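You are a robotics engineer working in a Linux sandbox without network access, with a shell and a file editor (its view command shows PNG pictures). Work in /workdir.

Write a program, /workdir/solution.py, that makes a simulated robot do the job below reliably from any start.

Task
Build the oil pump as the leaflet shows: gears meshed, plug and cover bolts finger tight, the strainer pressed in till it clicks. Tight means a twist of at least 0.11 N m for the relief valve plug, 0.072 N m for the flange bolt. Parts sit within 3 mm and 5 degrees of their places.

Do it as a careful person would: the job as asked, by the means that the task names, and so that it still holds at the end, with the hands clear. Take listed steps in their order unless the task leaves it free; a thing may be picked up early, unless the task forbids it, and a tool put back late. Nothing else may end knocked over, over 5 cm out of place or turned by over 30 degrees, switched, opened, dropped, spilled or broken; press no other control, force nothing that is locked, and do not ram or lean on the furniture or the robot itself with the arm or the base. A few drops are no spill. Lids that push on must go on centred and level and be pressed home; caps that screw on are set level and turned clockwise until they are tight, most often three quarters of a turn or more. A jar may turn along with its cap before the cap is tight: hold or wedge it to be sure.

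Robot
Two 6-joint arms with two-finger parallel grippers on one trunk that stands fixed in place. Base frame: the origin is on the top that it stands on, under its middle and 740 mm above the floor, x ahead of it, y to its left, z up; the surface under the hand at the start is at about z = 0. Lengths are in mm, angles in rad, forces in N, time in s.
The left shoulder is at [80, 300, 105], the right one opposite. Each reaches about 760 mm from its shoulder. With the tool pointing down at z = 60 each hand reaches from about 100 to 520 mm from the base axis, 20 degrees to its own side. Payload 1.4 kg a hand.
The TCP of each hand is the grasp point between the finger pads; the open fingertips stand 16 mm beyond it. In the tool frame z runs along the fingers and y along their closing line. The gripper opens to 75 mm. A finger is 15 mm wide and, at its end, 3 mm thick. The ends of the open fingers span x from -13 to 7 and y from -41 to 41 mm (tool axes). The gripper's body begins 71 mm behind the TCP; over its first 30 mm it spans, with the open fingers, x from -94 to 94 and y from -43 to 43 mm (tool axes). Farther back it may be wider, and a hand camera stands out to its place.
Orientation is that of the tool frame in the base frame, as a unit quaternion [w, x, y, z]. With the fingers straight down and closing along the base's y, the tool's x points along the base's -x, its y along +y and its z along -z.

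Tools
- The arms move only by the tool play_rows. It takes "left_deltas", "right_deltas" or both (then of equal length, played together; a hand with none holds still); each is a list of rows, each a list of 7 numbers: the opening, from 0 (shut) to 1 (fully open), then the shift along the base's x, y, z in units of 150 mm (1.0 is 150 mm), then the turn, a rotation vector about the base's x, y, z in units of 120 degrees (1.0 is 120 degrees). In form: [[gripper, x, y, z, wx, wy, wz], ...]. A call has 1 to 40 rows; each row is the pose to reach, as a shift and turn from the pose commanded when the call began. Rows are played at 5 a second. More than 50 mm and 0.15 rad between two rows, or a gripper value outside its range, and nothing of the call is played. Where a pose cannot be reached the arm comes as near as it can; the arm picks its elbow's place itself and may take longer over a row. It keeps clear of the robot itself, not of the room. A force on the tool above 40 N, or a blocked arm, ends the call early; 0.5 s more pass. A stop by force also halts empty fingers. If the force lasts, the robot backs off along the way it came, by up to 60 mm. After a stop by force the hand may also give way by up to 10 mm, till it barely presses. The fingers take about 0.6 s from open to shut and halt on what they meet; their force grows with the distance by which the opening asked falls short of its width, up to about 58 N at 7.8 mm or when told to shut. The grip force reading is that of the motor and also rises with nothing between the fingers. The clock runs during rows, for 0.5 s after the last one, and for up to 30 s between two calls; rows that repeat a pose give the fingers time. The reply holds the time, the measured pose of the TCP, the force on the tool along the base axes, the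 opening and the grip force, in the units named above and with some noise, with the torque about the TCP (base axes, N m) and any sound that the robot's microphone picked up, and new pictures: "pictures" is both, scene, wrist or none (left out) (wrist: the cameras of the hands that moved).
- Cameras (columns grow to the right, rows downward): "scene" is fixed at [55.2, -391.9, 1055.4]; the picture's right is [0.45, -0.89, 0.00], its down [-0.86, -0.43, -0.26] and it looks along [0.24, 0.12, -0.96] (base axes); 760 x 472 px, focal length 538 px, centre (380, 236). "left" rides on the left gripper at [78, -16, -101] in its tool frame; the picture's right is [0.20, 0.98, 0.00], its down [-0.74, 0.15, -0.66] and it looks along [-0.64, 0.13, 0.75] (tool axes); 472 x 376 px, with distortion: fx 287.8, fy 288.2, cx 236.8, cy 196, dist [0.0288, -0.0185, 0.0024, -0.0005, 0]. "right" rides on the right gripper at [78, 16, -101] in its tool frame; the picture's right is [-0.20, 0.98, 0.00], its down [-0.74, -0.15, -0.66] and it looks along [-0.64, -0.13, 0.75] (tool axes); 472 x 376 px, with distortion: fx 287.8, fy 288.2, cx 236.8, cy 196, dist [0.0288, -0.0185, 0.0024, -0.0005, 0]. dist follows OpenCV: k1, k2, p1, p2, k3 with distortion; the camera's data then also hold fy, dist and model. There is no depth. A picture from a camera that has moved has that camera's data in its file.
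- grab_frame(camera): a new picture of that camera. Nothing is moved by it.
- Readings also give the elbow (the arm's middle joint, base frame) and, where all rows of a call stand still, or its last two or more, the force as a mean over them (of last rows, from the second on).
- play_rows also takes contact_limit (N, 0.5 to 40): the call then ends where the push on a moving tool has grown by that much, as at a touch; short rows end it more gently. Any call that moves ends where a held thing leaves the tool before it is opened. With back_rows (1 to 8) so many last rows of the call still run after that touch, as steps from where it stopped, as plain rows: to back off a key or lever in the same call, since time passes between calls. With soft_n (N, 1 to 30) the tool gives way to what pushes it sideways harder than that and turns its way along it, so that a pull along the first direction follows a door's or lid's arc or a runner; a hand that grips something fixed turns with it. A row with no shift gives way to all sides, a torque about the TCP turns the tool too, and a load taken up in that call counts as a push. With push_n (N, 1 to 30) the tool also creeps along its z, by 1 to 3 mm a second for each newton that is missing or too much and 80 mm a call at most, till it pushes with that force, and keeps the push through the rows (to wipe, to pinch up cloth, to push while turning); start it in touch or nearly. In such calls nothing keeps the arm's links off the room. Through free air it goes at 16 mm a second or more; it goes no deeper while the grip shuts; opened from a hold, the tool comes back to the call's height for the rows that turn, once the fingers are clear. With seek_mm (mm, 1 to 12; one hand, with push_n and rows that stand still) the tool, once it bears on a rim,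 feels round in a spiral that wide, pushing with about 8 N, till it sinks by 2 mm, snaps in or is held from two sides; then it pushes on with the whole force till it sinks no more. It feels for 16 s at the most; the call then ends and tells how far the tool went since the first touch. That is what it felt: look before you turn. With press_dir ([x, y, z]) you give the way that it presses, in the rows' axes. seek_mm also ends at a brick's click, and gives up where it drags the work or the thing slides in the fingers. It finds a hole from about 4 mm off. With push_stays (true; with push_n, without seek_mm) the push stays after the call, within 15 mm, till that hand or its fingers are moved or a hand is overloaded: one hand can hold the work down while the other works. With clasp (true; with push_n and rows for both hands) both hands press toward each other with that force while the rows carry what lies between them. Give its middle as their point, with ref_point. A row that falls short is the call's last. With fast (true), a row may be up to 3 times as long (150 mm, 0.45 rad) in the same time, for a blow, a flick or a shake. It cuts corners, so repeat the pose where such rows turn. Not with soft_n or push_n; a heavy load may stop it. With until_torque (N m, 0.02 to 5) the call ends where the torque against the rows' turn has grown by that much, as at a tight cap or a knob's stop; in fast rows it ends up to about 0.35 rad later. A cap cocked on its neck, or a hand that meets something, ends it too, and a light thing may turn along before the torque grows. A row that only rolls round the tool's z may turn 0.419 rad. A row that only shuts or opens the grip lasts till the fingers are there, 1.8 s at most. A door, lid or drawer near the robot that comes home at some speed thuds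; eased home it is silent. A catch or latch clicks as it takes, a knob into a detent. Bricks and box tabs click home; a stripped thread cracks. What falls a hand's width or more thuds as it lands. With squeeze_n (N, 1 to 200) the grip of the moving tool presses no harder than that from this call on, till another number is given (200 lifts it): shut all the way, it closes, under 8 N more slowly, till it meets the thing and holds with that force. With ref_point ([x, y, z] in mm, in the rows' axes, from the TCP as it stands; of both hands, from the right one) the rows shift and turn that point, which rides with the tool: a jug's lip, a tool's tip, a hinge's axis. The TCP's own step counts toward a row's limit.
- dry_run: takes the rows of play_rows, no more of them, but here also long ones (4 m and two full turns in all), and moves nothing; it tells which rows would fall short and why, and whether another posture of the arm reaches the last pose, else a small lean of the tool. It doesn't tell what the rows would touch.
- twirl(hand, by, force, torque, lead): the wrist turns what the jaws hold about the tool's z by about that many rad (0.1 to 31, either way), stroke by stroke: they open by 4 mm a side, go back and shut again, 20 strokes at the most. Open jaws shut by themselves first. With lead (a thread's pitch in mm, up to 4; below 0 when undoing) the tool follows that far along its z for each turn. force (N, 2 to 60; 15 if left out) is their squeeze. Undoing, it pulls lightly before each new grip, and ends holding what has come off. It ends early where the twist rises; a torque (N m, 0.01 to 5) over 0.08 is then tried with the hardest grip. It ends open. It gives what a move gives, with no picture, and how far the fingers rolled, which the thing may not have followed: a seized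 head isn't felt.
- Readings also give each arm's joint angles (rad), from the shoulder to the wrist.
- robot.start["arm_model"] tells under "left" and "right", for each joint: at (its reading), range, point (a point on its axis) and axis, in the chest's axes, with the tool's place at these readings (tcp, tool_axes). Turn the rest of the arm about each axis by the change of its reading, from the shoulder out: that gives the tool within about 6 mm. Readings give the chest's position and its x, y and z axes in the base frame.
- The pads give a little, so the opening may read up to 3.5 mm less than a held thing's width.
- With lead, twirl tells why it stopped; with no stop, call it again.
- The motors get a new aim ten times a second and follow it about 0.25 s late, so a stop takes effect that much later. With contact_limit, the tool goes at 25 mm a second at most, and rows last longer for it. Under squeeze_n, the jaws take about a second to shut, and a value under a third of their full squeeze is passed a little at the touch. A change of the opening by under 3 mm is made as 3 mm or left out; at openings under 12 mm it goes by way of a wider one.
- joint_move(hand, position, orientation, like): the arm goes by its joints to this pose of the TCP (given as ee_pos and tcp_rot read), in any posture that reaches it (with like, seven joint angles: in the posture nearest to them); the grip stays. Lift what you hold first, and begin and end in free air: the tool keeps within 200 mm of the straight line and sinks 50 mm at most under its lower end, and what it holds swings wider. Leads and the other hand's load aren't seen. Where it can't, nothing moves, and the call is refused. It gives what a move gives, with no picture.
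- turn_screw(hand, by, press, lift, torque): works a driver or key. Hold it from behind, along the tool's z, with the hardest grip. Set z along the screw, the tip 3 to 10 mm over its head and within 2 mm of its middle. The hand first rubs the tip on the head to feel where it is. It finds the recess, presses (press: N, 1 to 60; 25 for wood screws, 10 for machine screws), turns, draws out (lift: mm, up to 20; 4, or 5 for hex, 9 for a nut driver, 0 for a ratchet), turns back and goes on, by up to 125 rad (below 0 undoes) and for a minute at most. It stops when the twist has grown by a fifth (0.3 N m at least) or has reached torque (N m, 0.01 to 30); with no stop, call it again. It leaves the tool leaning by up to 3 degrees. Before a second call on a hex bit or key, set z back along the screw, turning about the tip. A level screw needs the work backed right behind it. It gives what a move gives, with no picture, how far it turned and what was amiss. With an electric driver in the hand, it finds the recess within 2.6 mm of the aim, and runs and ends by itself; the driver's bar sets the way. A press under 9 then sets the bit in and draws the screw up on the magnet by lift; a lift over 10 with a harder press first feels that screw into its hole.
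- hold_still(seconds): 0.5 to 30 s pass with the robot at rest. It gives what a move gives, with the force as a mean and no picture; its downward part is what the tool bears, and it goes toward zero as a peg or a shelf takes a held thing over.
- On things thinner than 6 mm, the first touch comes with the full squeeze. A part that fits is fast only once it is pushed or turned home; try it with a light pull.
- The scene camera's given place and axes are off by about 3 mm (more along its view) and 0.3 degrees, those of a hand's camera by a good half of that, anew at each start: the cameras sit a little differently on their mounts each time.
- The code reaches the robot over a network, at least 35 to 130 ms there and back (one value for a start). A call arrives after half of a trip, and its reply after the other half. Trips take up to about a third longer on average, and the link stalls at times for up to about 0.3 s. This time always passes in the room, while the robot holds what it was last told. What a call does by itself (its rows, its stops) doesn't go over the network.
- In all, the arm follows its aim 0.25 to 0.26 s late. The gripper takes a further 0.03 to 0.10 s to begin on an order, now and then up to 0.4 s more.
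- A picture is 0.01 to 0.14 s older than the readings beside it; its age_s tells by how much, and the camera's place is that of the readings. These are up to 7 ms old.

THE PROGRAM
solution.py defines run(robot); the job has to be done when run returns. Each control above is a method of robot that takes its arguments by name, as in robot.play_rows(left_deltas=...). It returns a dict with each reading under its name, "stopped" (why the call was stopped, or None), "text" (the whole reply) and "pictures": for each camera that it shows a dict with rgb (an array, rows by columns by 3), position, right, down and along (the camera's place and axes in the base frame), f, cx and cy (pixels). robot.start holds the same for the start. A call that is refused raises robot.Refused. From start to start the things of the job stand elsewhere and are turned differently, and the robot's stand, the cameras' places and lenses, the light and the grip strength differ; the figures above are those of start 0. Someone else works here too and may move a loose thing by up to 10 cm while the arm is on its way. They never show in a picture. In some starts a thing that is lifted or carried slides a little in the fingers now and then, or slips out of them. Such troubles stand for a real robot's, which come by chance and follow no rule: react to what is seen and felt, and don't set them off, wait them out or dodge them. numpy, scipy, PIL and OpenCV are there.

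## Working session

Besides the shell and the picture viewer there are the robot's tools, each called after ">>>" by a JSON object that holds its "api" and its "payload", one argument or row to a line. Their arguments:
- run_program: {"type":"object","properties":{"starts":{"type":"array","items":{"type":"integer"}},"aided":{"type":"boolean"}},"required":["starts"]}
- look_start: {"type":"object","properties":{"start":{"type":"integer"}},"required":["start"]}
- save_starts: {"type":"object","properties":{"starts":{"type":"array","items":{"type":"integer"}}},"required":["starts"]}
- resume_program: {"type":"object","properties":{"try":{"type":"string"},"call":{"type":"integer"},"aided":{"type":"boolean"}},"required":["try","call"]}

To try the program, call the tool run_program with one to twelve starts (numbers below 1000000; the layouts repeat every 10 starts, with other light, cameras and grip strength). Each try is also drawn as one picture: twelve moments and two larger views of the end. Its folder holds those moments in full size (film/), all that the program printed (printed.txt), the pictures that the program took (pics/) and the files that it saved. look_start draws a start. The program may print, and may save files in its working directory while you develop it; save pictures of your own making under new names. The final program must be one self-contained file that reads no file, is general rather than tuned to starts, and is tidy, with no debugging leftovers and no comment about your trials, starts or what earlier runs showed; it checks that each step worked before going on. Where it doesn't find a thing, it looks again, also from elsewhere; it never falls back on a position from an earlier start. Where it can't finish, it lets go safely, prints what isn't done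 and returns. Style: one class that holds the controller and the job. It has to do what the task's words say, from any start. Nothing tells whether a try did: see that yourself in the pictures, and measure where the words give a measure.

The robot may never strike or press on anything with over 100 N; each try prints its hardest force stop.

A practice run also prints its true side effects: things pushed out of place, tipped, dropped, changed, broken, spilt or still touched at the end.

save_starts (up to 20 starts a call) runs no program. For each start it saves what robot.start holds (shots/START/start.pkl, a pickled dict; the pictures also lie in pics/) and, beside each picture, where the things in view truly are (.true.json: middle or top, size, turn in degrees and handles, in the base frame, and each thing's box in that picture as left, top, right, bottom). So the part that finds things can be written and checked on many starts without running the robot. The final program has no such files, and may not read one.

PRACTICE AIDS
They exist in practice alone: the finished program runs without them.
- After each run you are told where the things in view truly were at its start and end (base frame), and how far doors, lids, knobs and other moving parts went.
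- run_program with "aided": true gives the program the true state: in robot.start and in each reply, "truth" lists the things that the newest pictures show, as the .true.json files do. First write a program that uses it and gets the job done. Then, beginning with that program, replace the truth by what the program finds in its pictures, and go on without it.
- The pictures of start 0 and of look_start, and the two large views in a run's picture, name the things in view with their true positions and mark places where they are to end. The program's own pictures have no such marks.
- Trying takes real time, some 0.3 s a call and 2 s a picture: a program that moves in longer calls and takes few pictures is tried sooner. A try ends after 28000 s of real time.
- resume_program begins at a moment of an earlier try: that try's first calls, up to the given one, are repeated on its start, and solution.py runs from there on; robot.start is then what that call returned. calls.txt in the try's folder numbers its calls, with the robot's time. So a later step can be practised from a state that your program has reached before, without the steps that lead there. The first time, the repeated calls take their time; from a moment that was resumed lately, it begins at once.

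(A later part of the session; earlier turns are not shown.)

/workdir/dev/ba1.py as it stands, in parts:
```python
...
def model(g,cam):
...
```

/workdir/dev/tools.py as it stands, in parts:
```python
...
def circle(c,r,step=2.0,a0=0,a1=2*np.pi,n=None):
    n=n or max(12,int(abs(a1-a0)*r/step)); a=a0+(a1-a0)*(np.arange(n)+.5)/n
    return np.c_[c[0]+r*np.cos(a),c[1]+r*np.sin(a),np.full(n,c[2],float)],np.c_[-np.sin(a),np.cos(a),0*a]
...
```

View /workdir/v/a.png

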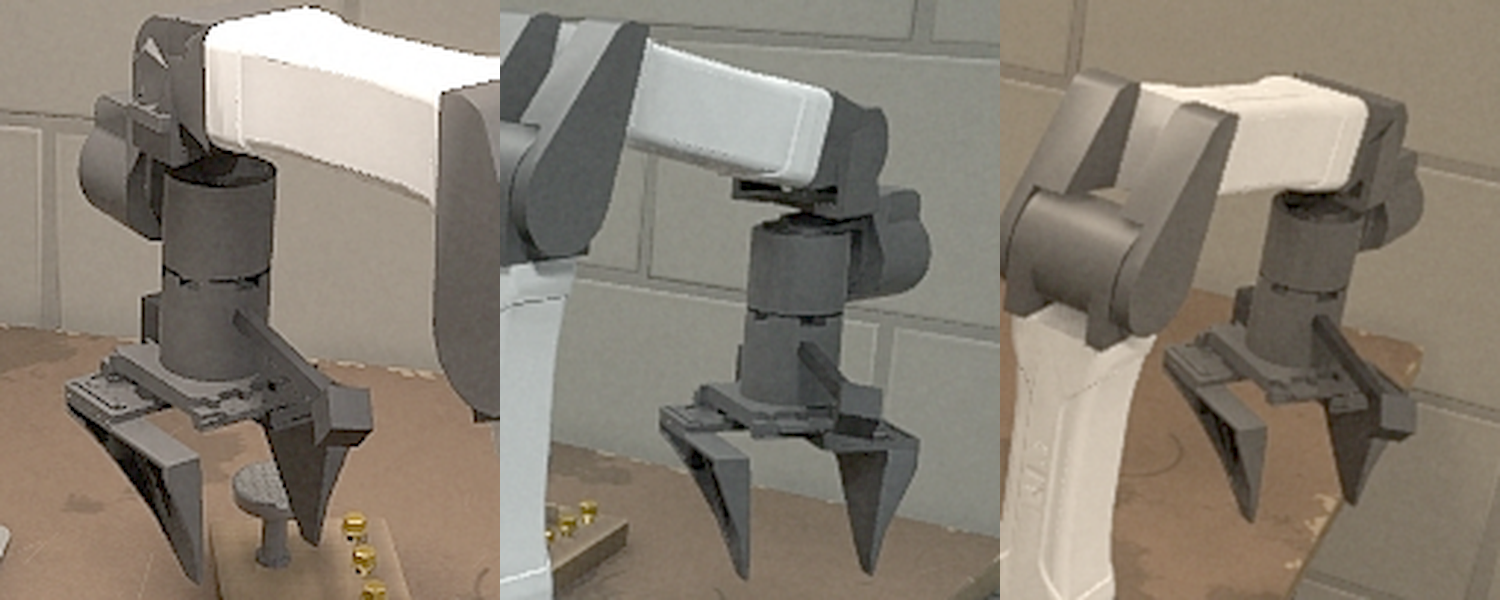

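```bash
cd /workdir/dev
cat > m0_head.py <<'EOF'
"""Builds the oil pump with the right arm, guided by its hand camera.

Every thing is described as a few upright prisms. Their edges are matched to the
pictures, which gives each thing's pose next to the fingers. Lengths are in mm.
"""
import itertools

import cv2
import numpy as np
from scipy.ndimage import map_coordinates
from scipy.optimize import least_squares
from scipy.spatial import ConvexHull
from scipy.spatial.transform import Rotation

inv = np.linalg.inv
norm = np.linalg.norm
rad = np.radians


# ---------------------------------------------------------------- poses

def pose(place=(0, 0, 0), turn=(0, 0, 0)):
    """4 x 4 pose(s) from places and rotation vectors."""
    place, turn = np.asarray(place, float), np.asarray(turn, float)
    out = np.zeros(np.broadcast_shapes(place.shape, turn.shape)[:-1] + (4, 4))
    out[..., :3, :3] = Rotation.from_rotvec(turn.reshape(-1, 3)).as_matrix().reshape(turn.shape + (3,))
    out[..., :3, 3] = place
    out[..., 3, 3] = 1
    return out


def frame(place, axes):
    """Pose from a place and three roughly orthogonal axes."""
    left, _, right = np.linalg.svd(np.array(axes, float).T)
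    out = pose(place)
    out[:3, :3] = left @ right
    return out


def flat(x, y, z=0.0, yaw=0.0):
    """Upright pose(s)."""
    x, y, z, yaw = np.broadcast_arrays(x, y, z, yaw)
    return pose(np.stack([x, y, z], -1), np.stack([0 * yaw, 0 * yaw, yaw], -1))


def twist(poses):
    """Places and rotation vectors of pose(s), as six numbers each."""
    turns = Rotation.from_matrix(poses[..., :3, :3].reshape(-1, 3, 3)).as_rotvec()
    return np.concatenate([poses[..., :3, 3], turns.reshape(poses.shape[:-2] + (3,))], -1)


def nudge(six):
    six = np.asarray(six, float)
    return pose(six[..., :3], six[..., 3:])


def carry(poses, points):
    """The points as the pose(s) place them."""
    return np.asarray(points, float) @ np.swapaxes(poses[..., :3, :3], -1, -2) + poses[..., None, :3, 3]


def yaw_of(where):
    return np.arctan2(where[1, 0], where[0, 0])


def tilt_of(where):
    return np.arccos(np.clip(where[2, 2], -1, 1))


def wrap(angle, period=2 * np.pi):
    return (angle + period / 2) % period - period / 2


def grid(*axes):
    return np.array(list(itertools.product(*axes)), float)

EOF
cat > m1_shapes.py <<'EOF'

# ---------------------------------------------------------------- shapes

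# Colours as log(red / green), log(blue / green), the grey of the fingers being zero.
GREY, BENCH, WOOD = (0.0, 0.0), (0.16, -0.16), (0.18, -0.32)
BLUE, BRASS, RED = (-0.34, 0.27), (0.22, -0.85), (0.9, 0.0)


def disc(radius, x=0.0, y=0.0, corners=32, phase=0.0):
    angles = phase + np.arange(corners) * 2 * np.pi / corners
    return np.c_[x + radius * np.cos(angles), y + radius * np.sin(angles)]


def slab(x0, x1, y0, y1, corner=0.0):
    centres = [(x1 - corner, y1 - corner), (x0 + corner, y1 - corner),
               (x0 + corner, y0 + corner), (x1 - corner, y0 + corner)]
    steps = np.linspace(0, 1, 6) if corner else [0]
    return np.array([(x + corner * np.cos((k + s) * np.pi / 2), y + corner * np.sin((k + s) * np.pi / 2))
                     for k, (x, y) in enumerate(centres) for s in steps])


def hull(corners):
    """A convex solid that hides things and is kept clear of."""
    return {"corners": np.asarray(corners, float)}


def stroke(path, spacing, least=1):
    """A visible edge along a path, as points with their directions."""
    path = np.asarray(path, float)
    steps = np.diff(path, axis=0)
    lengths = norm(steps, axis=1)
    ends = np.r_[0, np.cumsum(lengths)]
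    count = max(least, int(round(ends[-1] / spacing)))
    at = (np.arange(count) + 0.5) * ends[-1] / count
    leg = np.searchsorted(ends, at) - 1
    along = steps[leg] / lengths[leg, None]
    return {"points": path[leg] + along * (at - ends[leg])[:, None], "along": along}


def level(outline, z):
    return np.c_[outline, np.full(len(outline), float(z))]


def rim(outline, z, spacing=2.0):
    return stroke(level(np.r_[outline, outline[:1]], z), spacing, 16)


def prism(outline, low, high):
    return hull(np.r_[level(outline, low), level(outline, high)])


def rod(radius, low, high, x=0.0, y=0.0, rims=(0, 1)):
    """A cylinder: its solid, its sides and those of its two rims that show."""
    return ([prism(disc(radius, x, y, 16), low, high), {"side": np.array([[x, y, low], [x, y, high]]), "radius": radius}]
            + [rim(disc(radius, x, y), (low, high)[k], 1.5) for k in rims])


def nut(flats, low, high):
    outline = disc(flats / np.sqrt(3), corners=6, phase=np.pi / 6)
    return [prism(outline, low, high), rim(outline, high, 1.5), rim(outline, low, 1.5)]


def paint(colour, places, z):
    return {"spots": level(np.array(places, float), z), "colour": colour}


def moved(pieces, where):
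    """The pieces of a shape, put at a pose."""
    out = [dict(piece) for piece in pieces]
    for piece in out:
        for key in piece.keys() & {"corners", "points", "side", "spots"}:
            piece[key] = carry(where, piece[key])
        if "along" in piece:
            piece["along"] = piece["along"] @ where[:3, :3].T
    return out


def bulk(pieces):
    """Only the solids of a shape."""
    return [piece for piece in pieces if "corners" in piece]


def shape(pieces):
    """Gathers pieces into the arrays that matching and clearance work on."""
    def pile(rows, *size):
        return np.concatenate([np.zeros((0,) + size)] + list(rows))

    solids = [np.unique(ConvexHull(p["corners"]).equations.round(4), axis=0) for p in bulk(pieces)]
    painted = [p for p in pieces if "spots" in p]
    return {"points": pile((p["points"] for p in pieces if "points" in p), 3),
            "along": pile((p["along"] for p in pieces if "points" in p), 3),
            "sides": [(p["side"], p["radius"]) for p in pieces if "side" in p],
            "spots": pile((p["spots"] for p in painted), 3),
            "colours": pile((np.tile(p["colour"], (len(p["spots"]), 1)) for p in painted), 2),
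            "faces": pile(solids, 4),
            "firsts": np.cumsum([0] + [len(faces) for faces in solids])[:-1]}


PITCH = 2 * np.pi / 9
TOOTH = [(11.6, 2.45), (14.0, 2.85), (16.2, 2.6), (18.0, 1.85), (19.8, 0.7)]


def gear(low, high):
    """Nine teeth, the first of them along x."""
    flank = np.array(TOOTH)
    tooth = np.r_[flank * [1, -1], flank[::-1]]
    teeth = [carry(flat(0, 0, 0, k * PITCH), level(tooth, 0))[:, :2] for k in range(9)]
    tips = [outline[4:6].mean(0) for outline in teeth]
    return ([prism(outline, low, high) for outline in teeth]
            + [prism(disc(11.8, corners=16), low, high), rim(np.concatenate(teeth), high, 1.6),
               rim(np.concatenate(teeth), low, 2.4), paint(GREY, disc(9.5, corners=12), high)]
            + [stroke([(*tip, low + 2), (*tip, high - 2)], 5) for tip in tips])


BOLT_HOLES = [(40, 28), (-40, -28), (40, -28), (-40, 28)]
DOWEL_HOLES = [(-18, 31), (18, 31)]
DRIVE_AXIS, IDLER_AXIS, TOWER, BOSS = (-16.17, 0), (16.17, 0), (82, 0), (0, -14)
FLOOR, DECK, LID, BOSS_TOP, BLOCK_TOP = 43.5, 70.0, 10.0, 26.0, 22.0
FLANGE = slab(-52, 52, -40, 40, 12.3)

# Each part has its origin in the middle of its underside.
PARTS = {
    "spindle": rod(5.9, 0.2, 42.8) + [paint(GREY, disc(3, corners=3), 43)],
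    "drive gear": rod(5.9, 0.2, 28, rims=(0,)) + gear(28, 54),
    "idler gear": gear(0, 26) + [rim(disc(6.4), 26, 1.5), paint(BENCH, disc(36, corners=8), 0)],
    "plunger": rod(7.9, 0.2, 8) + rod(5.5, 8, 15, rims=()) + rod(7.9, 15, 21.8) + [paint(BRASS, disc(3, corners=6), 22)],
    "spring": rod(6.9, 0.3, 25.7) + [paint(RED, disc(5, corners=6), 24)],
    "plug": rod(8, 0.2, 10, rims=(0,)) + nut(22, 10, 20) + [paint(GREY, disc(5, corners=3), 20)],
    "dowel": rod(4.85, 0.3, 19.7) + [paint(GREY, disc(1.5, corners=2), 20)],
    "cover": ([prism(FLANGE, 0, LID), rim(FLANGE, LID, 4), rim(FLANGE, 0, 6), rim(disc(8, *BOSS), BOSS_TOP),
               paint(GREY, slab(-28, 28, -28, 14, 14), LID), paint(BENCH, slab(-68, 68, -56, 56, 40)[::2], 0)]
              + rod(13, LID, BOSS_TOP, *BOSS, rims=(1,))
              + [rim(disc(4.6, *at), LID) for at in BOLT_HOLES] + [rim(disc(5.4, *at), LID) for at in DOWEL_HOLES]),
    "bolt": rod(3.9, 0.2, 17, rims=(0,)) + rod(8.5, 17, 19) + nut(13, 19, 26) + [paint(BRASS, disc(3, corners=4), 25)],
    "strainer": (rod(7.7, 0.2, 14, rims=(0,)) + rod(10, 14, 17) + rod(7.7, 17, 56, rims=()) + rod(28.3, 58, 69.7)
                 + [paint(GREY, disc(18, corners=8), 70)]),
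}

PLATE = slab(-94.1, 124.5, -64.5, 64.5)
BODY = ([prism(PLATE, 0, 5.9), rim(PLATE, 5.9, 6), prism(slab(-54, 54, -42, 42, 12), 6, FLOOR),
         prism(slab(-73, -50, -19, 19), 6, 46), prism(slab(50, 70, -15, 15), 6, 58),
         rim(disc(8.3, *TOWER), 69.6), paint(BLUE, slab(-84, 114, -55, 55, 10)[::2], 6),
         paint(GREY, disc(12, *TOWER, 4), DECK)]
        + [prism(slab(*wall), FLOOR, DECK) for wall in
           ((-44, 44, 20, 40), (-44, 44, -40, -20), (37, 52, -32, 32), (-52, -37, -32, 32))]
        + rod(15.85, 30, 69.6, *TOWER, rims=(1,)))
OPEN_DECK = ([rim(FLANGE, DECK, 4), paint(GREY, slab(-45, 45, -33, 33, 25)[::2], DECK)]
             + [stroke(level(disc(20.43, corners=40, phase=np.pi)[8:33] * [side, 1] + [side * 16.17, 0], DECK), 2.5)
                for side in (1, -1)]
             + [rim(disc(4.21, *at), DECK) for at in BOLT_HOLES] + [rim(disc(5.1, *at), DECK) for at in DOWEL_HOLES])

BLOCK_OUTLINE = slab(-85, 85, -58, 58, 3)
BLOCK = [prism(BLOCK_OUTLINE, 0, BLOCK_TOP), rim(slab(-84.6, 84.6, -57.6, 57.6, 3), BLOCK_TOP - 0.4, 4),
         paint(WOOD, grid((-75, -25, 28, 75), (-49, 0, 49)), BLOCK_TOP)]
# What stands in each block: the part, its place and the radius of its hole.
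STOCK = {
    "parts block": [("spindle", (5, 28, 8), 6.5), ("drive gear", (-50, 28, 6), 6.5), ("plunger", (55, 28, 14), 8.5),
                    ("spring", (55, -30, 12), 7.5), ("dowel", (-50, -30, 14), 5.5), ("dowel", (0, -30, 14), 5.5)],
    "bolt block": ([("plug", (-50, 25, 17), 8.5), ("strainer", (35, 22, 9), 8.5)]
                   + [("bolt", (x, -33, 12), 4.5) for x in (-60, -20, 20, 60)]),
}

SHEET = np.array([(-210, -96, 0), (210, -96, 0), (210, 56, 265), (-210, 56, 265)])
LEAFLET = [hull(np.r_[SHEET, [(-210, 96, 0), (210, 96, 0)]]), stroke(np.r_[SHEET, SHEET[:1]], 8)]

# One finger in tool axes, its pad at y = 0: for each z, its back edge and its thickness.
FINGER = np.array([(16, -2, 2.0), (12.5, -7.5, 2.7), (6, -13, 4.0), (0, -16, 5.3), (-8, -19, 6.7),
                   (-34, -42, 17.0), (-52, -66, 25.0), (-72, -90, 25.0)])
FRONT = 6.8
MOUNT = frame([78, 16.4, -101.5], [[-0.2028, 0.9792, 0], [-0.7389, -0.153, -0.6562], [-0.6425, -0.133, 0.7546]])


def gripper(width):
    """The fingers at an opening, and the rails behind them."""
    pieces = [prism(slab(-94, 16, -48, 48), -100, -64), prism(slab(-20, 20, -width / 2 - 28, 36 - width / 2), -80, -58)]
    for side in (1, -1):
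        cuts = [[(x, side * (width / 2 + y), z) for x in (FRONT, back) for y in (0, thick)] for z, back, thick in FINGER]
        corners = np.array(cuts)
        pieces += [hull(corners[:5].reshape(-1, 3)), hull(corners[4:].reshape(-1, 3)),
                   stroke(corners[:6, 1], 1.5), stroke(corners[:5, 2], 2), stroke(corners[0, :2], 1, 4)]
    return pieces

EOF
cat > m2_vision.py <<'EOF'

# ---------------------------------------------------------------- matching shapes to pictures

def develop(picture, white=None):
    """A picture with its lens, its colours and a field of its edges' directions."""
    rgb = cv2.GaussianBlur(picture["rgb"].astype(np.float32), (0, 0), 0.7)
    logs = np.log(cv2.GaussianBlur(rgb, (0, 0), 0.7) + 1)
    colours = logs[..., [0, 2]] - logs[..., [1, 1]]
    if white is None:
        white = np.median(colours[-28:-8, 200:300], axis=(0, 1))
    return {"rgb": rgb, "colours": colours - white, "white": white, "field": edge_field(rgb),
            "focal": np.array([picture["f"], picture.get("fy", picture["f"])]),
            "centre": np.array([picture["cx"], picture["cy"]]), "dist": picture.get("dist", np.zeros(5))}


def contrast(step, around):
    """Size of a step in red, green and blue against the light around it, a change of hue counting more."""
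    step = step / (around + 12)
    grey = step.mean(-1, keepdims=True)
    return grey + 2.2 * (step - grey)


def edge_field(rgb):
    """Twice the direction of the edge normals as a vector, of length near 1 at clear edges."""
    gx, gy = (contrast(cv2.Sobel(rgb, cv2.CV_32F, a, 1 - a) / 8, rgb) for a in (1, 0))
    field = np.dstack([(gx * gx - gy * gy).sum(-1), 2 * (gx * gy).sum(-1)])
    return field / ((gx * gx + gy * gy).sum(-1, keepdims=True) + 0.06 ** 2)


def project(view, points):
    xy = points[..., :2] / np.maximum(points[..., 2:], 1.0)
    x, y = np.moveaxis(np.clip(xy, -1.3, 1.3), -1, 0)
    k1, k2, p1, p2 = view["dist"][:4]
    r2 = x * x + y * y
    radial = r2 * (k1 + k2 * r2)
    bent = np.stack([x * radial + 2 * p1 * x * y + p2 * (r2 + 2 * x * x),
                     y * radial + p1 * (r2 + 2 * y * y) + 2 * p2 * x * y], -1)
    return (xy + bent) * view["focal"] + view["centre"]


def in_picture(view, pixels, margin=3):
    size = np.array(view["rgb"].shape[1::-1])
    return ((pixels > margin) & (pixels < size - 1 - margin)).all(-1)


def read(image, pixels):
    """Interpolated values of a many-channel image."""
    at = [pixels[..., 1], pixels[..., 0]]
    return np.stack([map_coordinates(image[..., k], at, order=1, mode="nearest") for k in range(image.shape[2])], -1)


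def hidden(points, model, where, grow):
    """Which points (camera axes) lie behind the solids of a shape, these grown by a margin."""
    if not len(model["faces"]):
        return np.zeros(len(points), bool)
    back = inv(where)
    start = carry(back, points)
    normals, offsets = model["faces"][:, :3].T, model["faces"][:, 3] - grow
    height = start @ normals + offsets
    slope = (back[:3, 3] - start) @ normals + 1e-9
    crossing = -height / slope
    enter = np.maximum.reduceat(np.where(slope < 0, crossing, 0), model["firsts"], axis=1)
    leave = np.minimum.reduceat(np.where(slope > 0, crossing, 1), model["firsts"], axis=1)
    return (enter < leave).any(1)


def showing(view, model, where, screens):
    """The edge points of a shape that the camera sees past the shape itself and past the screens."""
    points, along = [model["points"]], [model["along"]]
    for (low, high), radius in model["sides"]:
        axis = (high - low) / norm(high - low)
        toward = inv(where)[:3, 3] - low
        toward -= axis * (toward @ axis)
        near = min(radius / norm(toward), 1.0)
        toward /= norm(toward)
        for side in (1, -1):
            out = radius * (near * toward + side * np.sqrt(1 - near ** 2) * np.cross(axis, toward))
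            line = stroke([low + out, high + out], 1.5 if radius < 12 else 3, 2)
            points.append(line["points"])
            along.append(line["along"])
    points, along = np.concatenate(points), np.concatenate(along)
    placed = carry(where, points)
    keep = np.flatnonzero(in_picture(view, project(view, placed)) & (placed[:, 2] > 20))
    for screen, at, grow in [(model, where, -0.35)] + [(screen, at, 0.6) for screen, at in screens]:
        keep = keep[~hidden(placed[keep], screen, at, grow)]
    return points[keep], along[keep]


def edge_normals(view, where, points, along):
    pixels = project(view, carry(where, points))
    step = project(view, carry(where, points + 0.1 * along)) - pixels
    return pixels, step[..., ::-1] * [-1, 1] / (norm(step, axis=-1, keepdims=True) + 1e-9)


def agreement(field, normals):
    nx, ny = normals[..., 0], normals[..., 1]
    return field[..., 0] * (nx * nx - ny * ny) + field[..., 1] * 2 * nx * ny


def likeness(colours, wanted):
    spread = 0.075 + 0.25 * norm(np.asarray(wanted) - BENCH, axis=-1)
    return np.exp(-0.5 * (norm(colours - wanted, axis=-1) / spread) ** 2)


def rate(view, model, where, poses, screens, blur=1.0):
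    """How well a shape's edges agree with the picture at each of many poses near a given one."""
    points, along = showing(view, model, where, screens)
    if len(points) < 8:
        return np.zeros(len(poses))
    some = slice(None, None, 1 + len(points) // 260)
    field = cv2.GaussianBlur(view["field"], (0, 0), blur)
    scores = []
    for batch in np.array_split(poses, 1 + len(poses) // 500):
        pixels, normals = edge_normals(view, batch, points[some], along[some])
        scores.append((agreement(read(field, pixels), normals) * in_picture(view, pixels)).mean(1))
    return np.concatenate(scores)


def nearest_edges(view, pixels, normals, reach):
    """For each point, the distance along its normal to the likeliest edge, and that edge's weight."""
    steps = np.arange(-reach - 1, reach + 1.1, 0.5)
    line = pixels[:, None] + steps[:, None] * normals[:, None]
    beside = 0.6 * normals[:, None, ::-1] * [-1, 1]
    profile = (read(view["rgb"], line + beside) + read(view["rgb"], line - beside)) / 2
    slope = profile[:, 2:] - profile[:, :-2]
    size = norm(contrast(slope, profile.mean(1, keepdims=True)), axis=-1)
    before, peak, after = size[:, :-2], size[:, 1:-1], size[:, 2:]
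    steps = steps[2:-2]
    facing = np.clip(0.4 + agreement(read(view["field"], line[:, 2:-2]), normals[:, None]), 0, 1)
    weight = facing * peak ** 2 / (peak ** 2 + 0.07 ** 2) * ((peak >= before) & (peak > after))
    best = np.arange(len(pixels)), np.argmax(weight * peak ** 0.3 * np.exp(-1.2 * (steps / reach) ** 2), axis=1)
    finer = 0.25 * (before - after)[best] / np.minimum((before - 2 * peak + after)[best], -1e-9)
    return steps[best[1]] + np.clip(finer, -0.5, 0.5), weight[best]


def refine(view, model, where, screens, prior, spread, reaches=(4, 3, 2, 1.5, 1.5)):
    """Fits a shape's pose (camera axes) to the picture's edges.

    The pose is held to `prior` with the standard deviations `spread`, in the prior's own axes.
    Returns the pose, the share of the edge points that found an edge, and their number.
    """
    six, spread = twist(inv(prior) @ where), np.asarray(spread, float)
    probes = np.r_[np.zeros((1, 6)), np.diag([1e-2] * 3 + [1e-4] * 3)]
    for reach in reaches:
        points, along = showing(view, model, prior @ nudge(six), screens)
        if len(points) < 8:
            return where, 0.0, 0
        pixels, normals = edge_normals(view, prior @ nudge(six + probes), points, along)
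        slopes = ((pixels[1:] - pixels[0]) * normals[0]).sum(-1).T / probes[1:].sum(1)
        gaps, weights = nearest_edges(view, pixels[0], normals[0], reach)
        step = np.zeros(6)
        for _ in range(4):
            trust = weights / (1 + ((gaps - slopes @ step) / (0.3 * reach)) ** 2) / 0.6 ** 2
            step = np.linalg.solve(slopes.T * trust @ slopes + np.diag(spread ** -2),
                                   slopes.T * trust @ gaps - six / spread ** 2)
        six = six + step
    share = np.mean(np.minimum(2 * weights, 1) * (abs(gaps - slopes @ step) < 0.8))
    return prior @ nudge(six), share, len(points)


def sweep(views, model, centre, reach, cell, turns):
    """Seeks a shape standing on the bench anywhere within `reach` of `centre`.

    Each view brings its camera's pose and a mask of the pixels that count.
    Returns the best few (score, pose), best first.
    """
    size = norm(np.r_[model["points"], model["spots"]][:, :2], axis=1).max()
    half, pad = int(reach / cell), int(size / cell) + 2
    axis = np.arange(-half - pad, half + pad + 1) * cell
    ground = np.stack(np.meshgrid(centre[0] + axis, centre[1] + axis), -1)
    levels, maps = {}, {}

    def seen_at(z):
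        if z not in levels:
            field, colours, weight = 0.0, 0.0, 1e-3
            for view in views:
                points = carry(inv(view["camera"]), np.dstack([ground, np.full(ground.shape[:2], z)]))
                pixels = project(view, points).astype(np.float32)
                rgb, tint, free = (cv2.remap(view[key], pixels, None, cv2.INTER_LINEAR)
                                   for key in ("rgb", "colours", "free"))
                near = cv2.erode(free, np.ones((3, 3)))[..., None] * (300 / np.maximum(points[..., 2:], 100)) ** 2
                field, colours, weight = field + near * edge_field(rgb), colours + near * tint, weight + near
            levels[z] = cv2.GaussianBlur(field / weight, (0, 0), 0.8), colours / weight, weight[..., 0] > 0.01
        return levels[z]

    def response(z, kind):
        if (z, kind) not in maps:
            field, colours, known = seen_at(z)
            if isinstance(kind, tuple):
                value = likeness(colours, kind) - 0.3
            else:
                value = agreement(field, np.array([-np.sin(kind * np.pi / 8), np.cos(kind * np.pi / 8)]))
            maps[z, kind] = (value * known).astype(np.float32)
        return maps[z, kind]

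    lying = np.flatnonzero(abs(model["along"][:, 2]) < 0.1)
    lying = lying[~hidden(model["points"][lying] - [0, 0, 1e4], model, pose([0, 0, -1e4]), -0.35)]
    lying = lying[::1 + len(lying) // 170]
    places = np.r_[model["points"][lying], model["spots"]]
    weights = np.r_[np.full(len(lying), 1 / len(lying)), np.full(len(model["spots"]), 0.6 / len(model["spots"]))]
    heights = 4.0 * np.round(places[:, 2] / 4)
    best = np.full((2 * half + 1,) * 2, -1.0, np.float32)
    best_turn = np.zeros(best.shape)
    for turn in turns:
        cells = np.round(carry(flat(0, 0, 0, turn), places)[:, :2] / cell).astype(int) + pad
        ways = np.round((np.arctan2(*model["along"][lying, 1::-1].T) + turn) * 8 / np.pi).astype(int) % 8
        score = np.zeros_like(best)
        for (i, j), z, kind, weight in zip(cells, heights, list(ways) + list(map(tuple, model["colours"])), weights):
            cv2.scaleAdd(response(z, kind)[j:j + len(best), i:i + len(best)], weight, score, score)
        best_turn[score > best] = turn
        best = np.maximum(best, score)
    found = []
    for _ in range(4):
        j, i = np.unravel_index(best.argmax(), best.shape)
        found.append((float(best[j, i]), flat(*ground[j + pad, i + pad], 0, best_turn[j, i])))
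        cv2.circle(best, (int(i), int(j)), int(20 / cell), -1.0, -1)
    return found


def clearance(points, model):
    """Least distance of points (..., n, 3) from a shape's solids; below zero inside them."""
    heights = points @ model["faces"][:, :3].T + model["faces"][:, 3]
    return np.maximum.reduceat(heights, model["firsts"], axis=-1).min((-1, -2))

EOF
cat > lib.py <<'EOF'
import pickle,os
_d=os.path.dirname(os.path.abspath(__file__))
for _f in ('m0_head.py','m1_shapes.py','m2_vision.py','m3_job.py'):
    if os.path.exists(_d+'/'+_f): exec(compile(open(_d+'/'+_f).read(),_f,'exec'))
np.set_printoptions(suppress=True,linewidth=200,precision=2)
def load(run): return pickle.load(open(f'/workdir/runs/{run}/log.pkl','rb'))
def campose(p): return frame(p['position'],[p['right'],p['down'],p['along']])
def canvas(view,sc=3,gam=.7): return cv2.resize((255*(np.clip(view['rgb'],0,255)/255)**gam).astype(np.uint8),None,fx=sc,fy=sc,interpolation=cv2.INTER_CUBIC)
def dots(im,view,model,where,screens=(),col=(255,0,0)):
    sc=im.shape[1]/view['rgb'].shape[1]
    for p in project(view,carry(where,showing(view,model,where,screens)[0])): cv2.circle(im,tuple(int(x) for x in((p+.5)*sc-.5)*16),14,col,-1,cv2.LINE_AA,4)
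    return im
def save(path,im): cv2.imwrite('/workdir/v/'+path,np.ascontiguousarray(im[...,::-1]))
def tile(ims,cols):
    h=max(i.shape[0] for i in ims); w=max(i.shape[1] for i in ims); W=np.zeros((h*-(-len(ims)//cols),w*cols,3),np.uint8)
    for k,i in enumerate(ims): W[k//cols*h:k//cols*h+i.shape[0],k%cols*w:k%cols*w+i.shape[1]]=i
    return W
EOF
cat > t1.py <<'EOF'
from lib import *
import time
ims=[]
for run in ('004_start0','004_start20'):
    st,log=load(run); R=[]
    for n,tag,k,r,c in log:
        if tag in('f1.0','f0.8','f0.55','f0.35','f0.2','f0.0','r0','r1','r2','r3'):
            v=develop(r['pictures']['right']); G=shape(gripper(r['right_gripper_width'])); t=time.time()
            sh=pose(grid(*[np.arange(-9,9.1,1.5)]*3)); P=inv(MOUNT); s=rate(v,G,P,P@sh,[]); t1=time.time()
            M,q,n=refine(v,G,P@sh[s.argmax()],[],P,[5,5,5,.001,.001,.001]); print(run,tag,inv(M)[:3,3],round(q,2),n,s.max().round(2),round(t1-t,2),round(time.time()-t1,2),v['white'])
            if tag in('f1.0','f0.2') and run[-2]=='2':
                im=canvas(v,2); g=grid(np.arange(0,472,6),np.arange(100,376,6)); X=np.c_[(g-v['centre'])/288,np.ones(len(g))]*400
                for p in g[hidden(X,G,M,.6)]: cv2.circle(im,(int(p[0]*2),int(p[1]*2)),1,(0,255,0),-1)
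                ims.append(dots(im,v,G,M)[220:])
save('a.png',tile(ims,2))
EOF
python3 t1.py
```

```text
004_start0 r0 [  81.8    17.54 -102.58] 0.81 108 0.73 0.06 0.01 [ 0.19 -0.32]
004_start0 r1 [  81.76   17.52 -102.47] 0.79 108 0.65 0.07 0.01 [ 0.2  -0.29]
004_start0 r2 [  81.78   17.51 -102.53] 0.8 108 0.68 0.07 0.01 [ 0.14 -0.24]
004_start0 r3 [  81.78   17.55 -102.5 ] 0.76 108 0.72 0.06 0.01 [ 0.14 -0.27]
004_start0 f0.8 [  81.78   17.49 -102.61] 0.8 108 0.61 0.07 0.01 [ 0.1  -0.18]
004_start0 f0.55 [  81.27   17.38 -101.49] 0.77 108 0.6 0.07 0.01 [ 0.08 -0.14]
004_start0 f0.35 [ 80.03  17.1  -99.39] 0.75 93 0.62 0.05 0.01 [ 0.07 -0.14]
004_start0 f0.2 [ 79.08  16.86 -98.08] 0.83 93 0.62 0.06 0.01 [ 0.08 -0.15]
004_start0 f0.0 [ 81.56  17.47 -99.35] 0.75 78 0.53 0.05 0.01 [ 0.08 -0.19]
004_start0 f1.0 [  81.82   17.56 -102.8 ] 0.77 108 0.63 0.07 0.01 [ 0.13 -0.25]
004_start20 r0 [  77.84   15.69 -100.25] 0.82 108 0.7 0.06 0.01 [ 0.22 -0.35]
004_start20 r1 [  77.84   15.69 -100.26] 0.74 108 0.6 0.06 0.01 [ 0.19 -0.3 ]
004_start20 r2 [  77.75   15.71 -100.  ] 0.82 108 0.65 0.06 0.01 [ 0.12 -0.19]
004_start20 r3 [  77.83   15.69 -100.18] 0.79 108 0.71 0.06 0.01 [ 0.15 -0.27]
004_start20 f0.8 [  77.92   15.69 -100.49] 0.79 108 0.59 0.06 0.01 [ 0.11 -0.18]
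004_start20 f0.55 [ 77.6   15.55 -99.81] 0.77 108 0.65 0.06 0.01 [ 0.08 -0.13]
004_start20 f0.35 [ 77.42  15.51 -99.49] 0.65 95 0.61 0.06 0.01 [ 0.08 -0.13]
004_start20 f0.2 [ 74.99  14.93 -95.46] 0.85 93 0.65 0.06 0.01 [ 0.08 -0.15]
004_start20 f0.0 [  79.7    15.95 -100.33] 0.75 78 0.56 0.05 0.01 [ 0.09 -0.22]
004_start20 f1.0 [  77.78   15.69 -100.25] 0.8 108 0.61 0.07 0.01 [ 0.13 -0.23]
```

View /workdir/v/a.png

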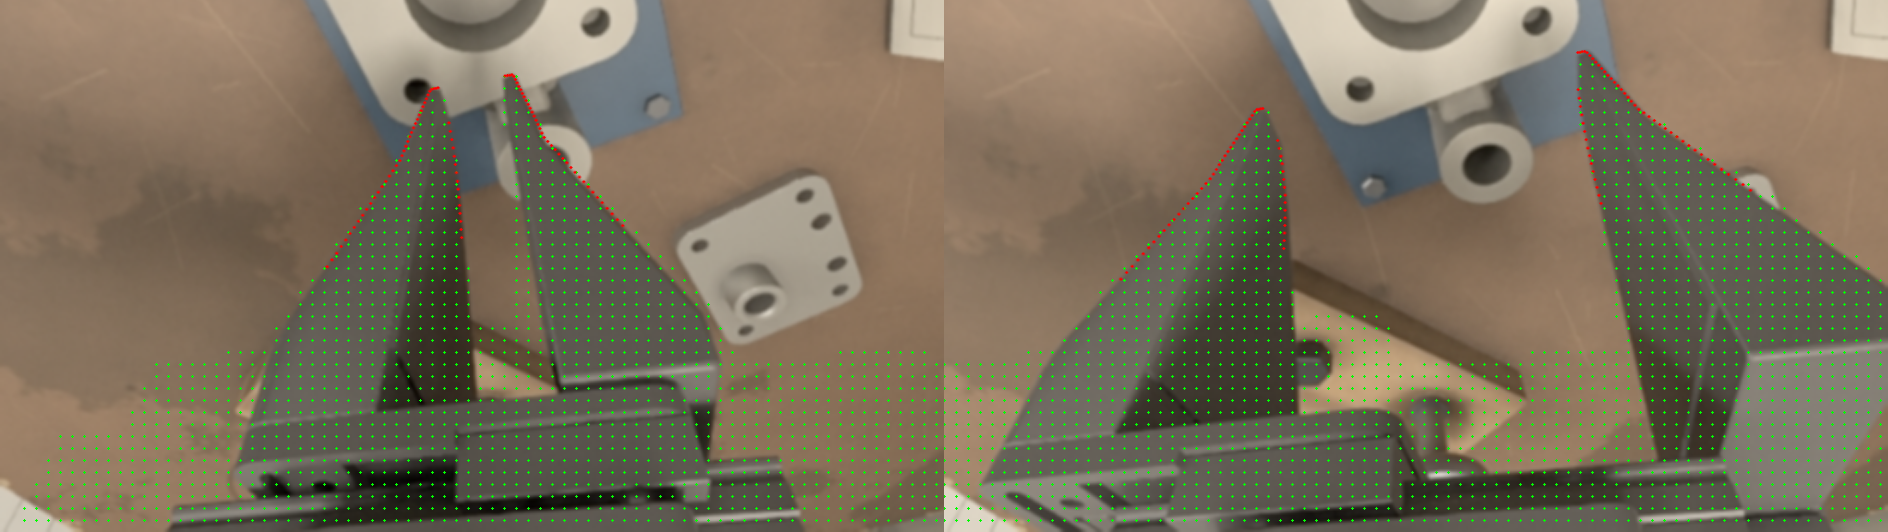

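```bash
cd /workdir; ls -la . dev runs v | head -150
```

```text
.:
total 44
drwxr-xr-x  8 agent agent 4096 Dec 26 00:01 .
drwxr-xr-x 22 root  root  4096 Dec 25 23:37 ..
drwxr-xr-x  2 agent agent 4096 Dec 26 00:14 dev
drwxr-xr-x  2 agent agent 4096 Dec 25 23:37 pics
drwxr-xr-x  8 agent agent 4096 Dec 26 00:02 runs
drwxr-xr-x 21 agent agent 4096 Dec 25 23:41 shots
-rw-r--r--  1 agent agent 4960 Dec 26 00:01 solution.py
drwxr-xr-x  3 agent agent 4096 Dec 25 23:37 start0
drwxr-xr-x  2 agent agent 4096 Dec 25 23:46 v

dev:
total 42976
drwxr-xr-x 2 agent agent     4096 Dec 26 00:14 .
drwxr-xr-x 8 agent agent     4096 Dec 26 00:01 ..
-rw-r--r-- 1 agent agent 21943890 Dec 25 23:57 004_start0.pkl
-rw-r--r-- 1 agent agent 21944167 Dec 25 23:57 004_start20.pkl
-rw-r--r-- 1 agent agent     1277 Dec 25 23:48 ba0.pkl
-rw-r--r-- 1 agent agent     2446 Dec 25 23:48 ba0.py
-rw-r--r-- 1 agent agent     1813 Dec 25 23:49 ba1.py
-rw-r--r-- 1 agent agent     1170 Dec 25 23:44 base.py
-rw-r--r-- 1 agent agent     1381 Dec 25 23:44 e1.py
-rw-r--r-- 1 agent agent     2443 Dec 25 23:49 e2.py
-rw-r--r-- 1 agent agent     1523 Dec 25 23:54 e3.py
-rw-r--r-- 1 agent agent     2197 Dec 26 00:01 e4.py
-rw-r--r-- 1 agent agent      803 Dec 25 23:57 em0.py
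-rw-r--r-- 1 agent agent     2130 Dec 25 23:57 em1.py
-rw-r--r-- 1 agent agent      969 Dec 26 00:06 fing0.py
-rw-r--r-- 1 agent agent     1514 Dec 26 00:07 fing1.py
-rw-r--r-- 1 agent agent     1593 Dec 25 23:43 kin.py
-rw-r--r-- 1 agent agent     1189 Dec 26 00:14 lib.py
-rw-r--r-- 1 agent agent     2266 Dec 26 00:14 m0_head.py
-rw-r--r-- 1 agent agent     8984 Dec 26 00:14 m1_shapes.py
-rw-r--r-- 1 agent agent    11198 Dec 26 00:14 m2_vision.py
-rw-r--r-- 1 agent agent      563 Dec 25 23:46 mos.py
-rw-r--r-- 1 agent agent     1271 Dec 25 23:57 pm.py
-rw-r--r-- 1 agent agent      974 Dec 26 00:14 t1.py
-rw-r--r-- 1 agent agent     4502 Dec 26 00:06 tools.py

runs:
total 32
drwxr-xr-x 8 agent agent 4096 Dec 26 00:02 .
drwxr-xr-x 8 agent agent 4096 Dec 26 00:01 ..
drwxr-xr-x 3 agent agent 4096 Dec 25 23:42 002_start5
drwxr-xr-x 4 agent agent 4096 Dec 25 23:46 003_start0
drwxr-xr-x 4 agent agent 4096 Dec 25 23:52 004_start0
drwxr-xr-x 4 agent agent 4096 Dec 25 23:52 004_start20
drwxr-xr-x 4 agent agent 4096 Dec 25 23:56 005_start0
drwxr-xr-x 4 agent agent 4096 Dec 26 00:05 006_start0

v:
total 10672
drwxr-xr-x 2 agent agent    4096 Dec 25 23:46 .
drwxr-xr-x 8 agent agent    4096 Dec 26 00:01 ..
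-rw-r--r-- 1 agent agent  824665 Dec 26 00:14 a.png
-rw-r--r-- 1 agent agent 2767789 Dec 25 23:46 b.png
-rw-r--r-- 1 agent agent  811942 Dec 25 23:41 leaf.png
-rw-r--r-- 1 agent agent 3262404 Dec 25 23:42 m0.png
-rw-r--r-- 1 agent agent 2180034 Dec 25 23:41 m1.png
-rw-r--r-- 1 agent agent 1059197 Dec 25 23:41 m2.png
```

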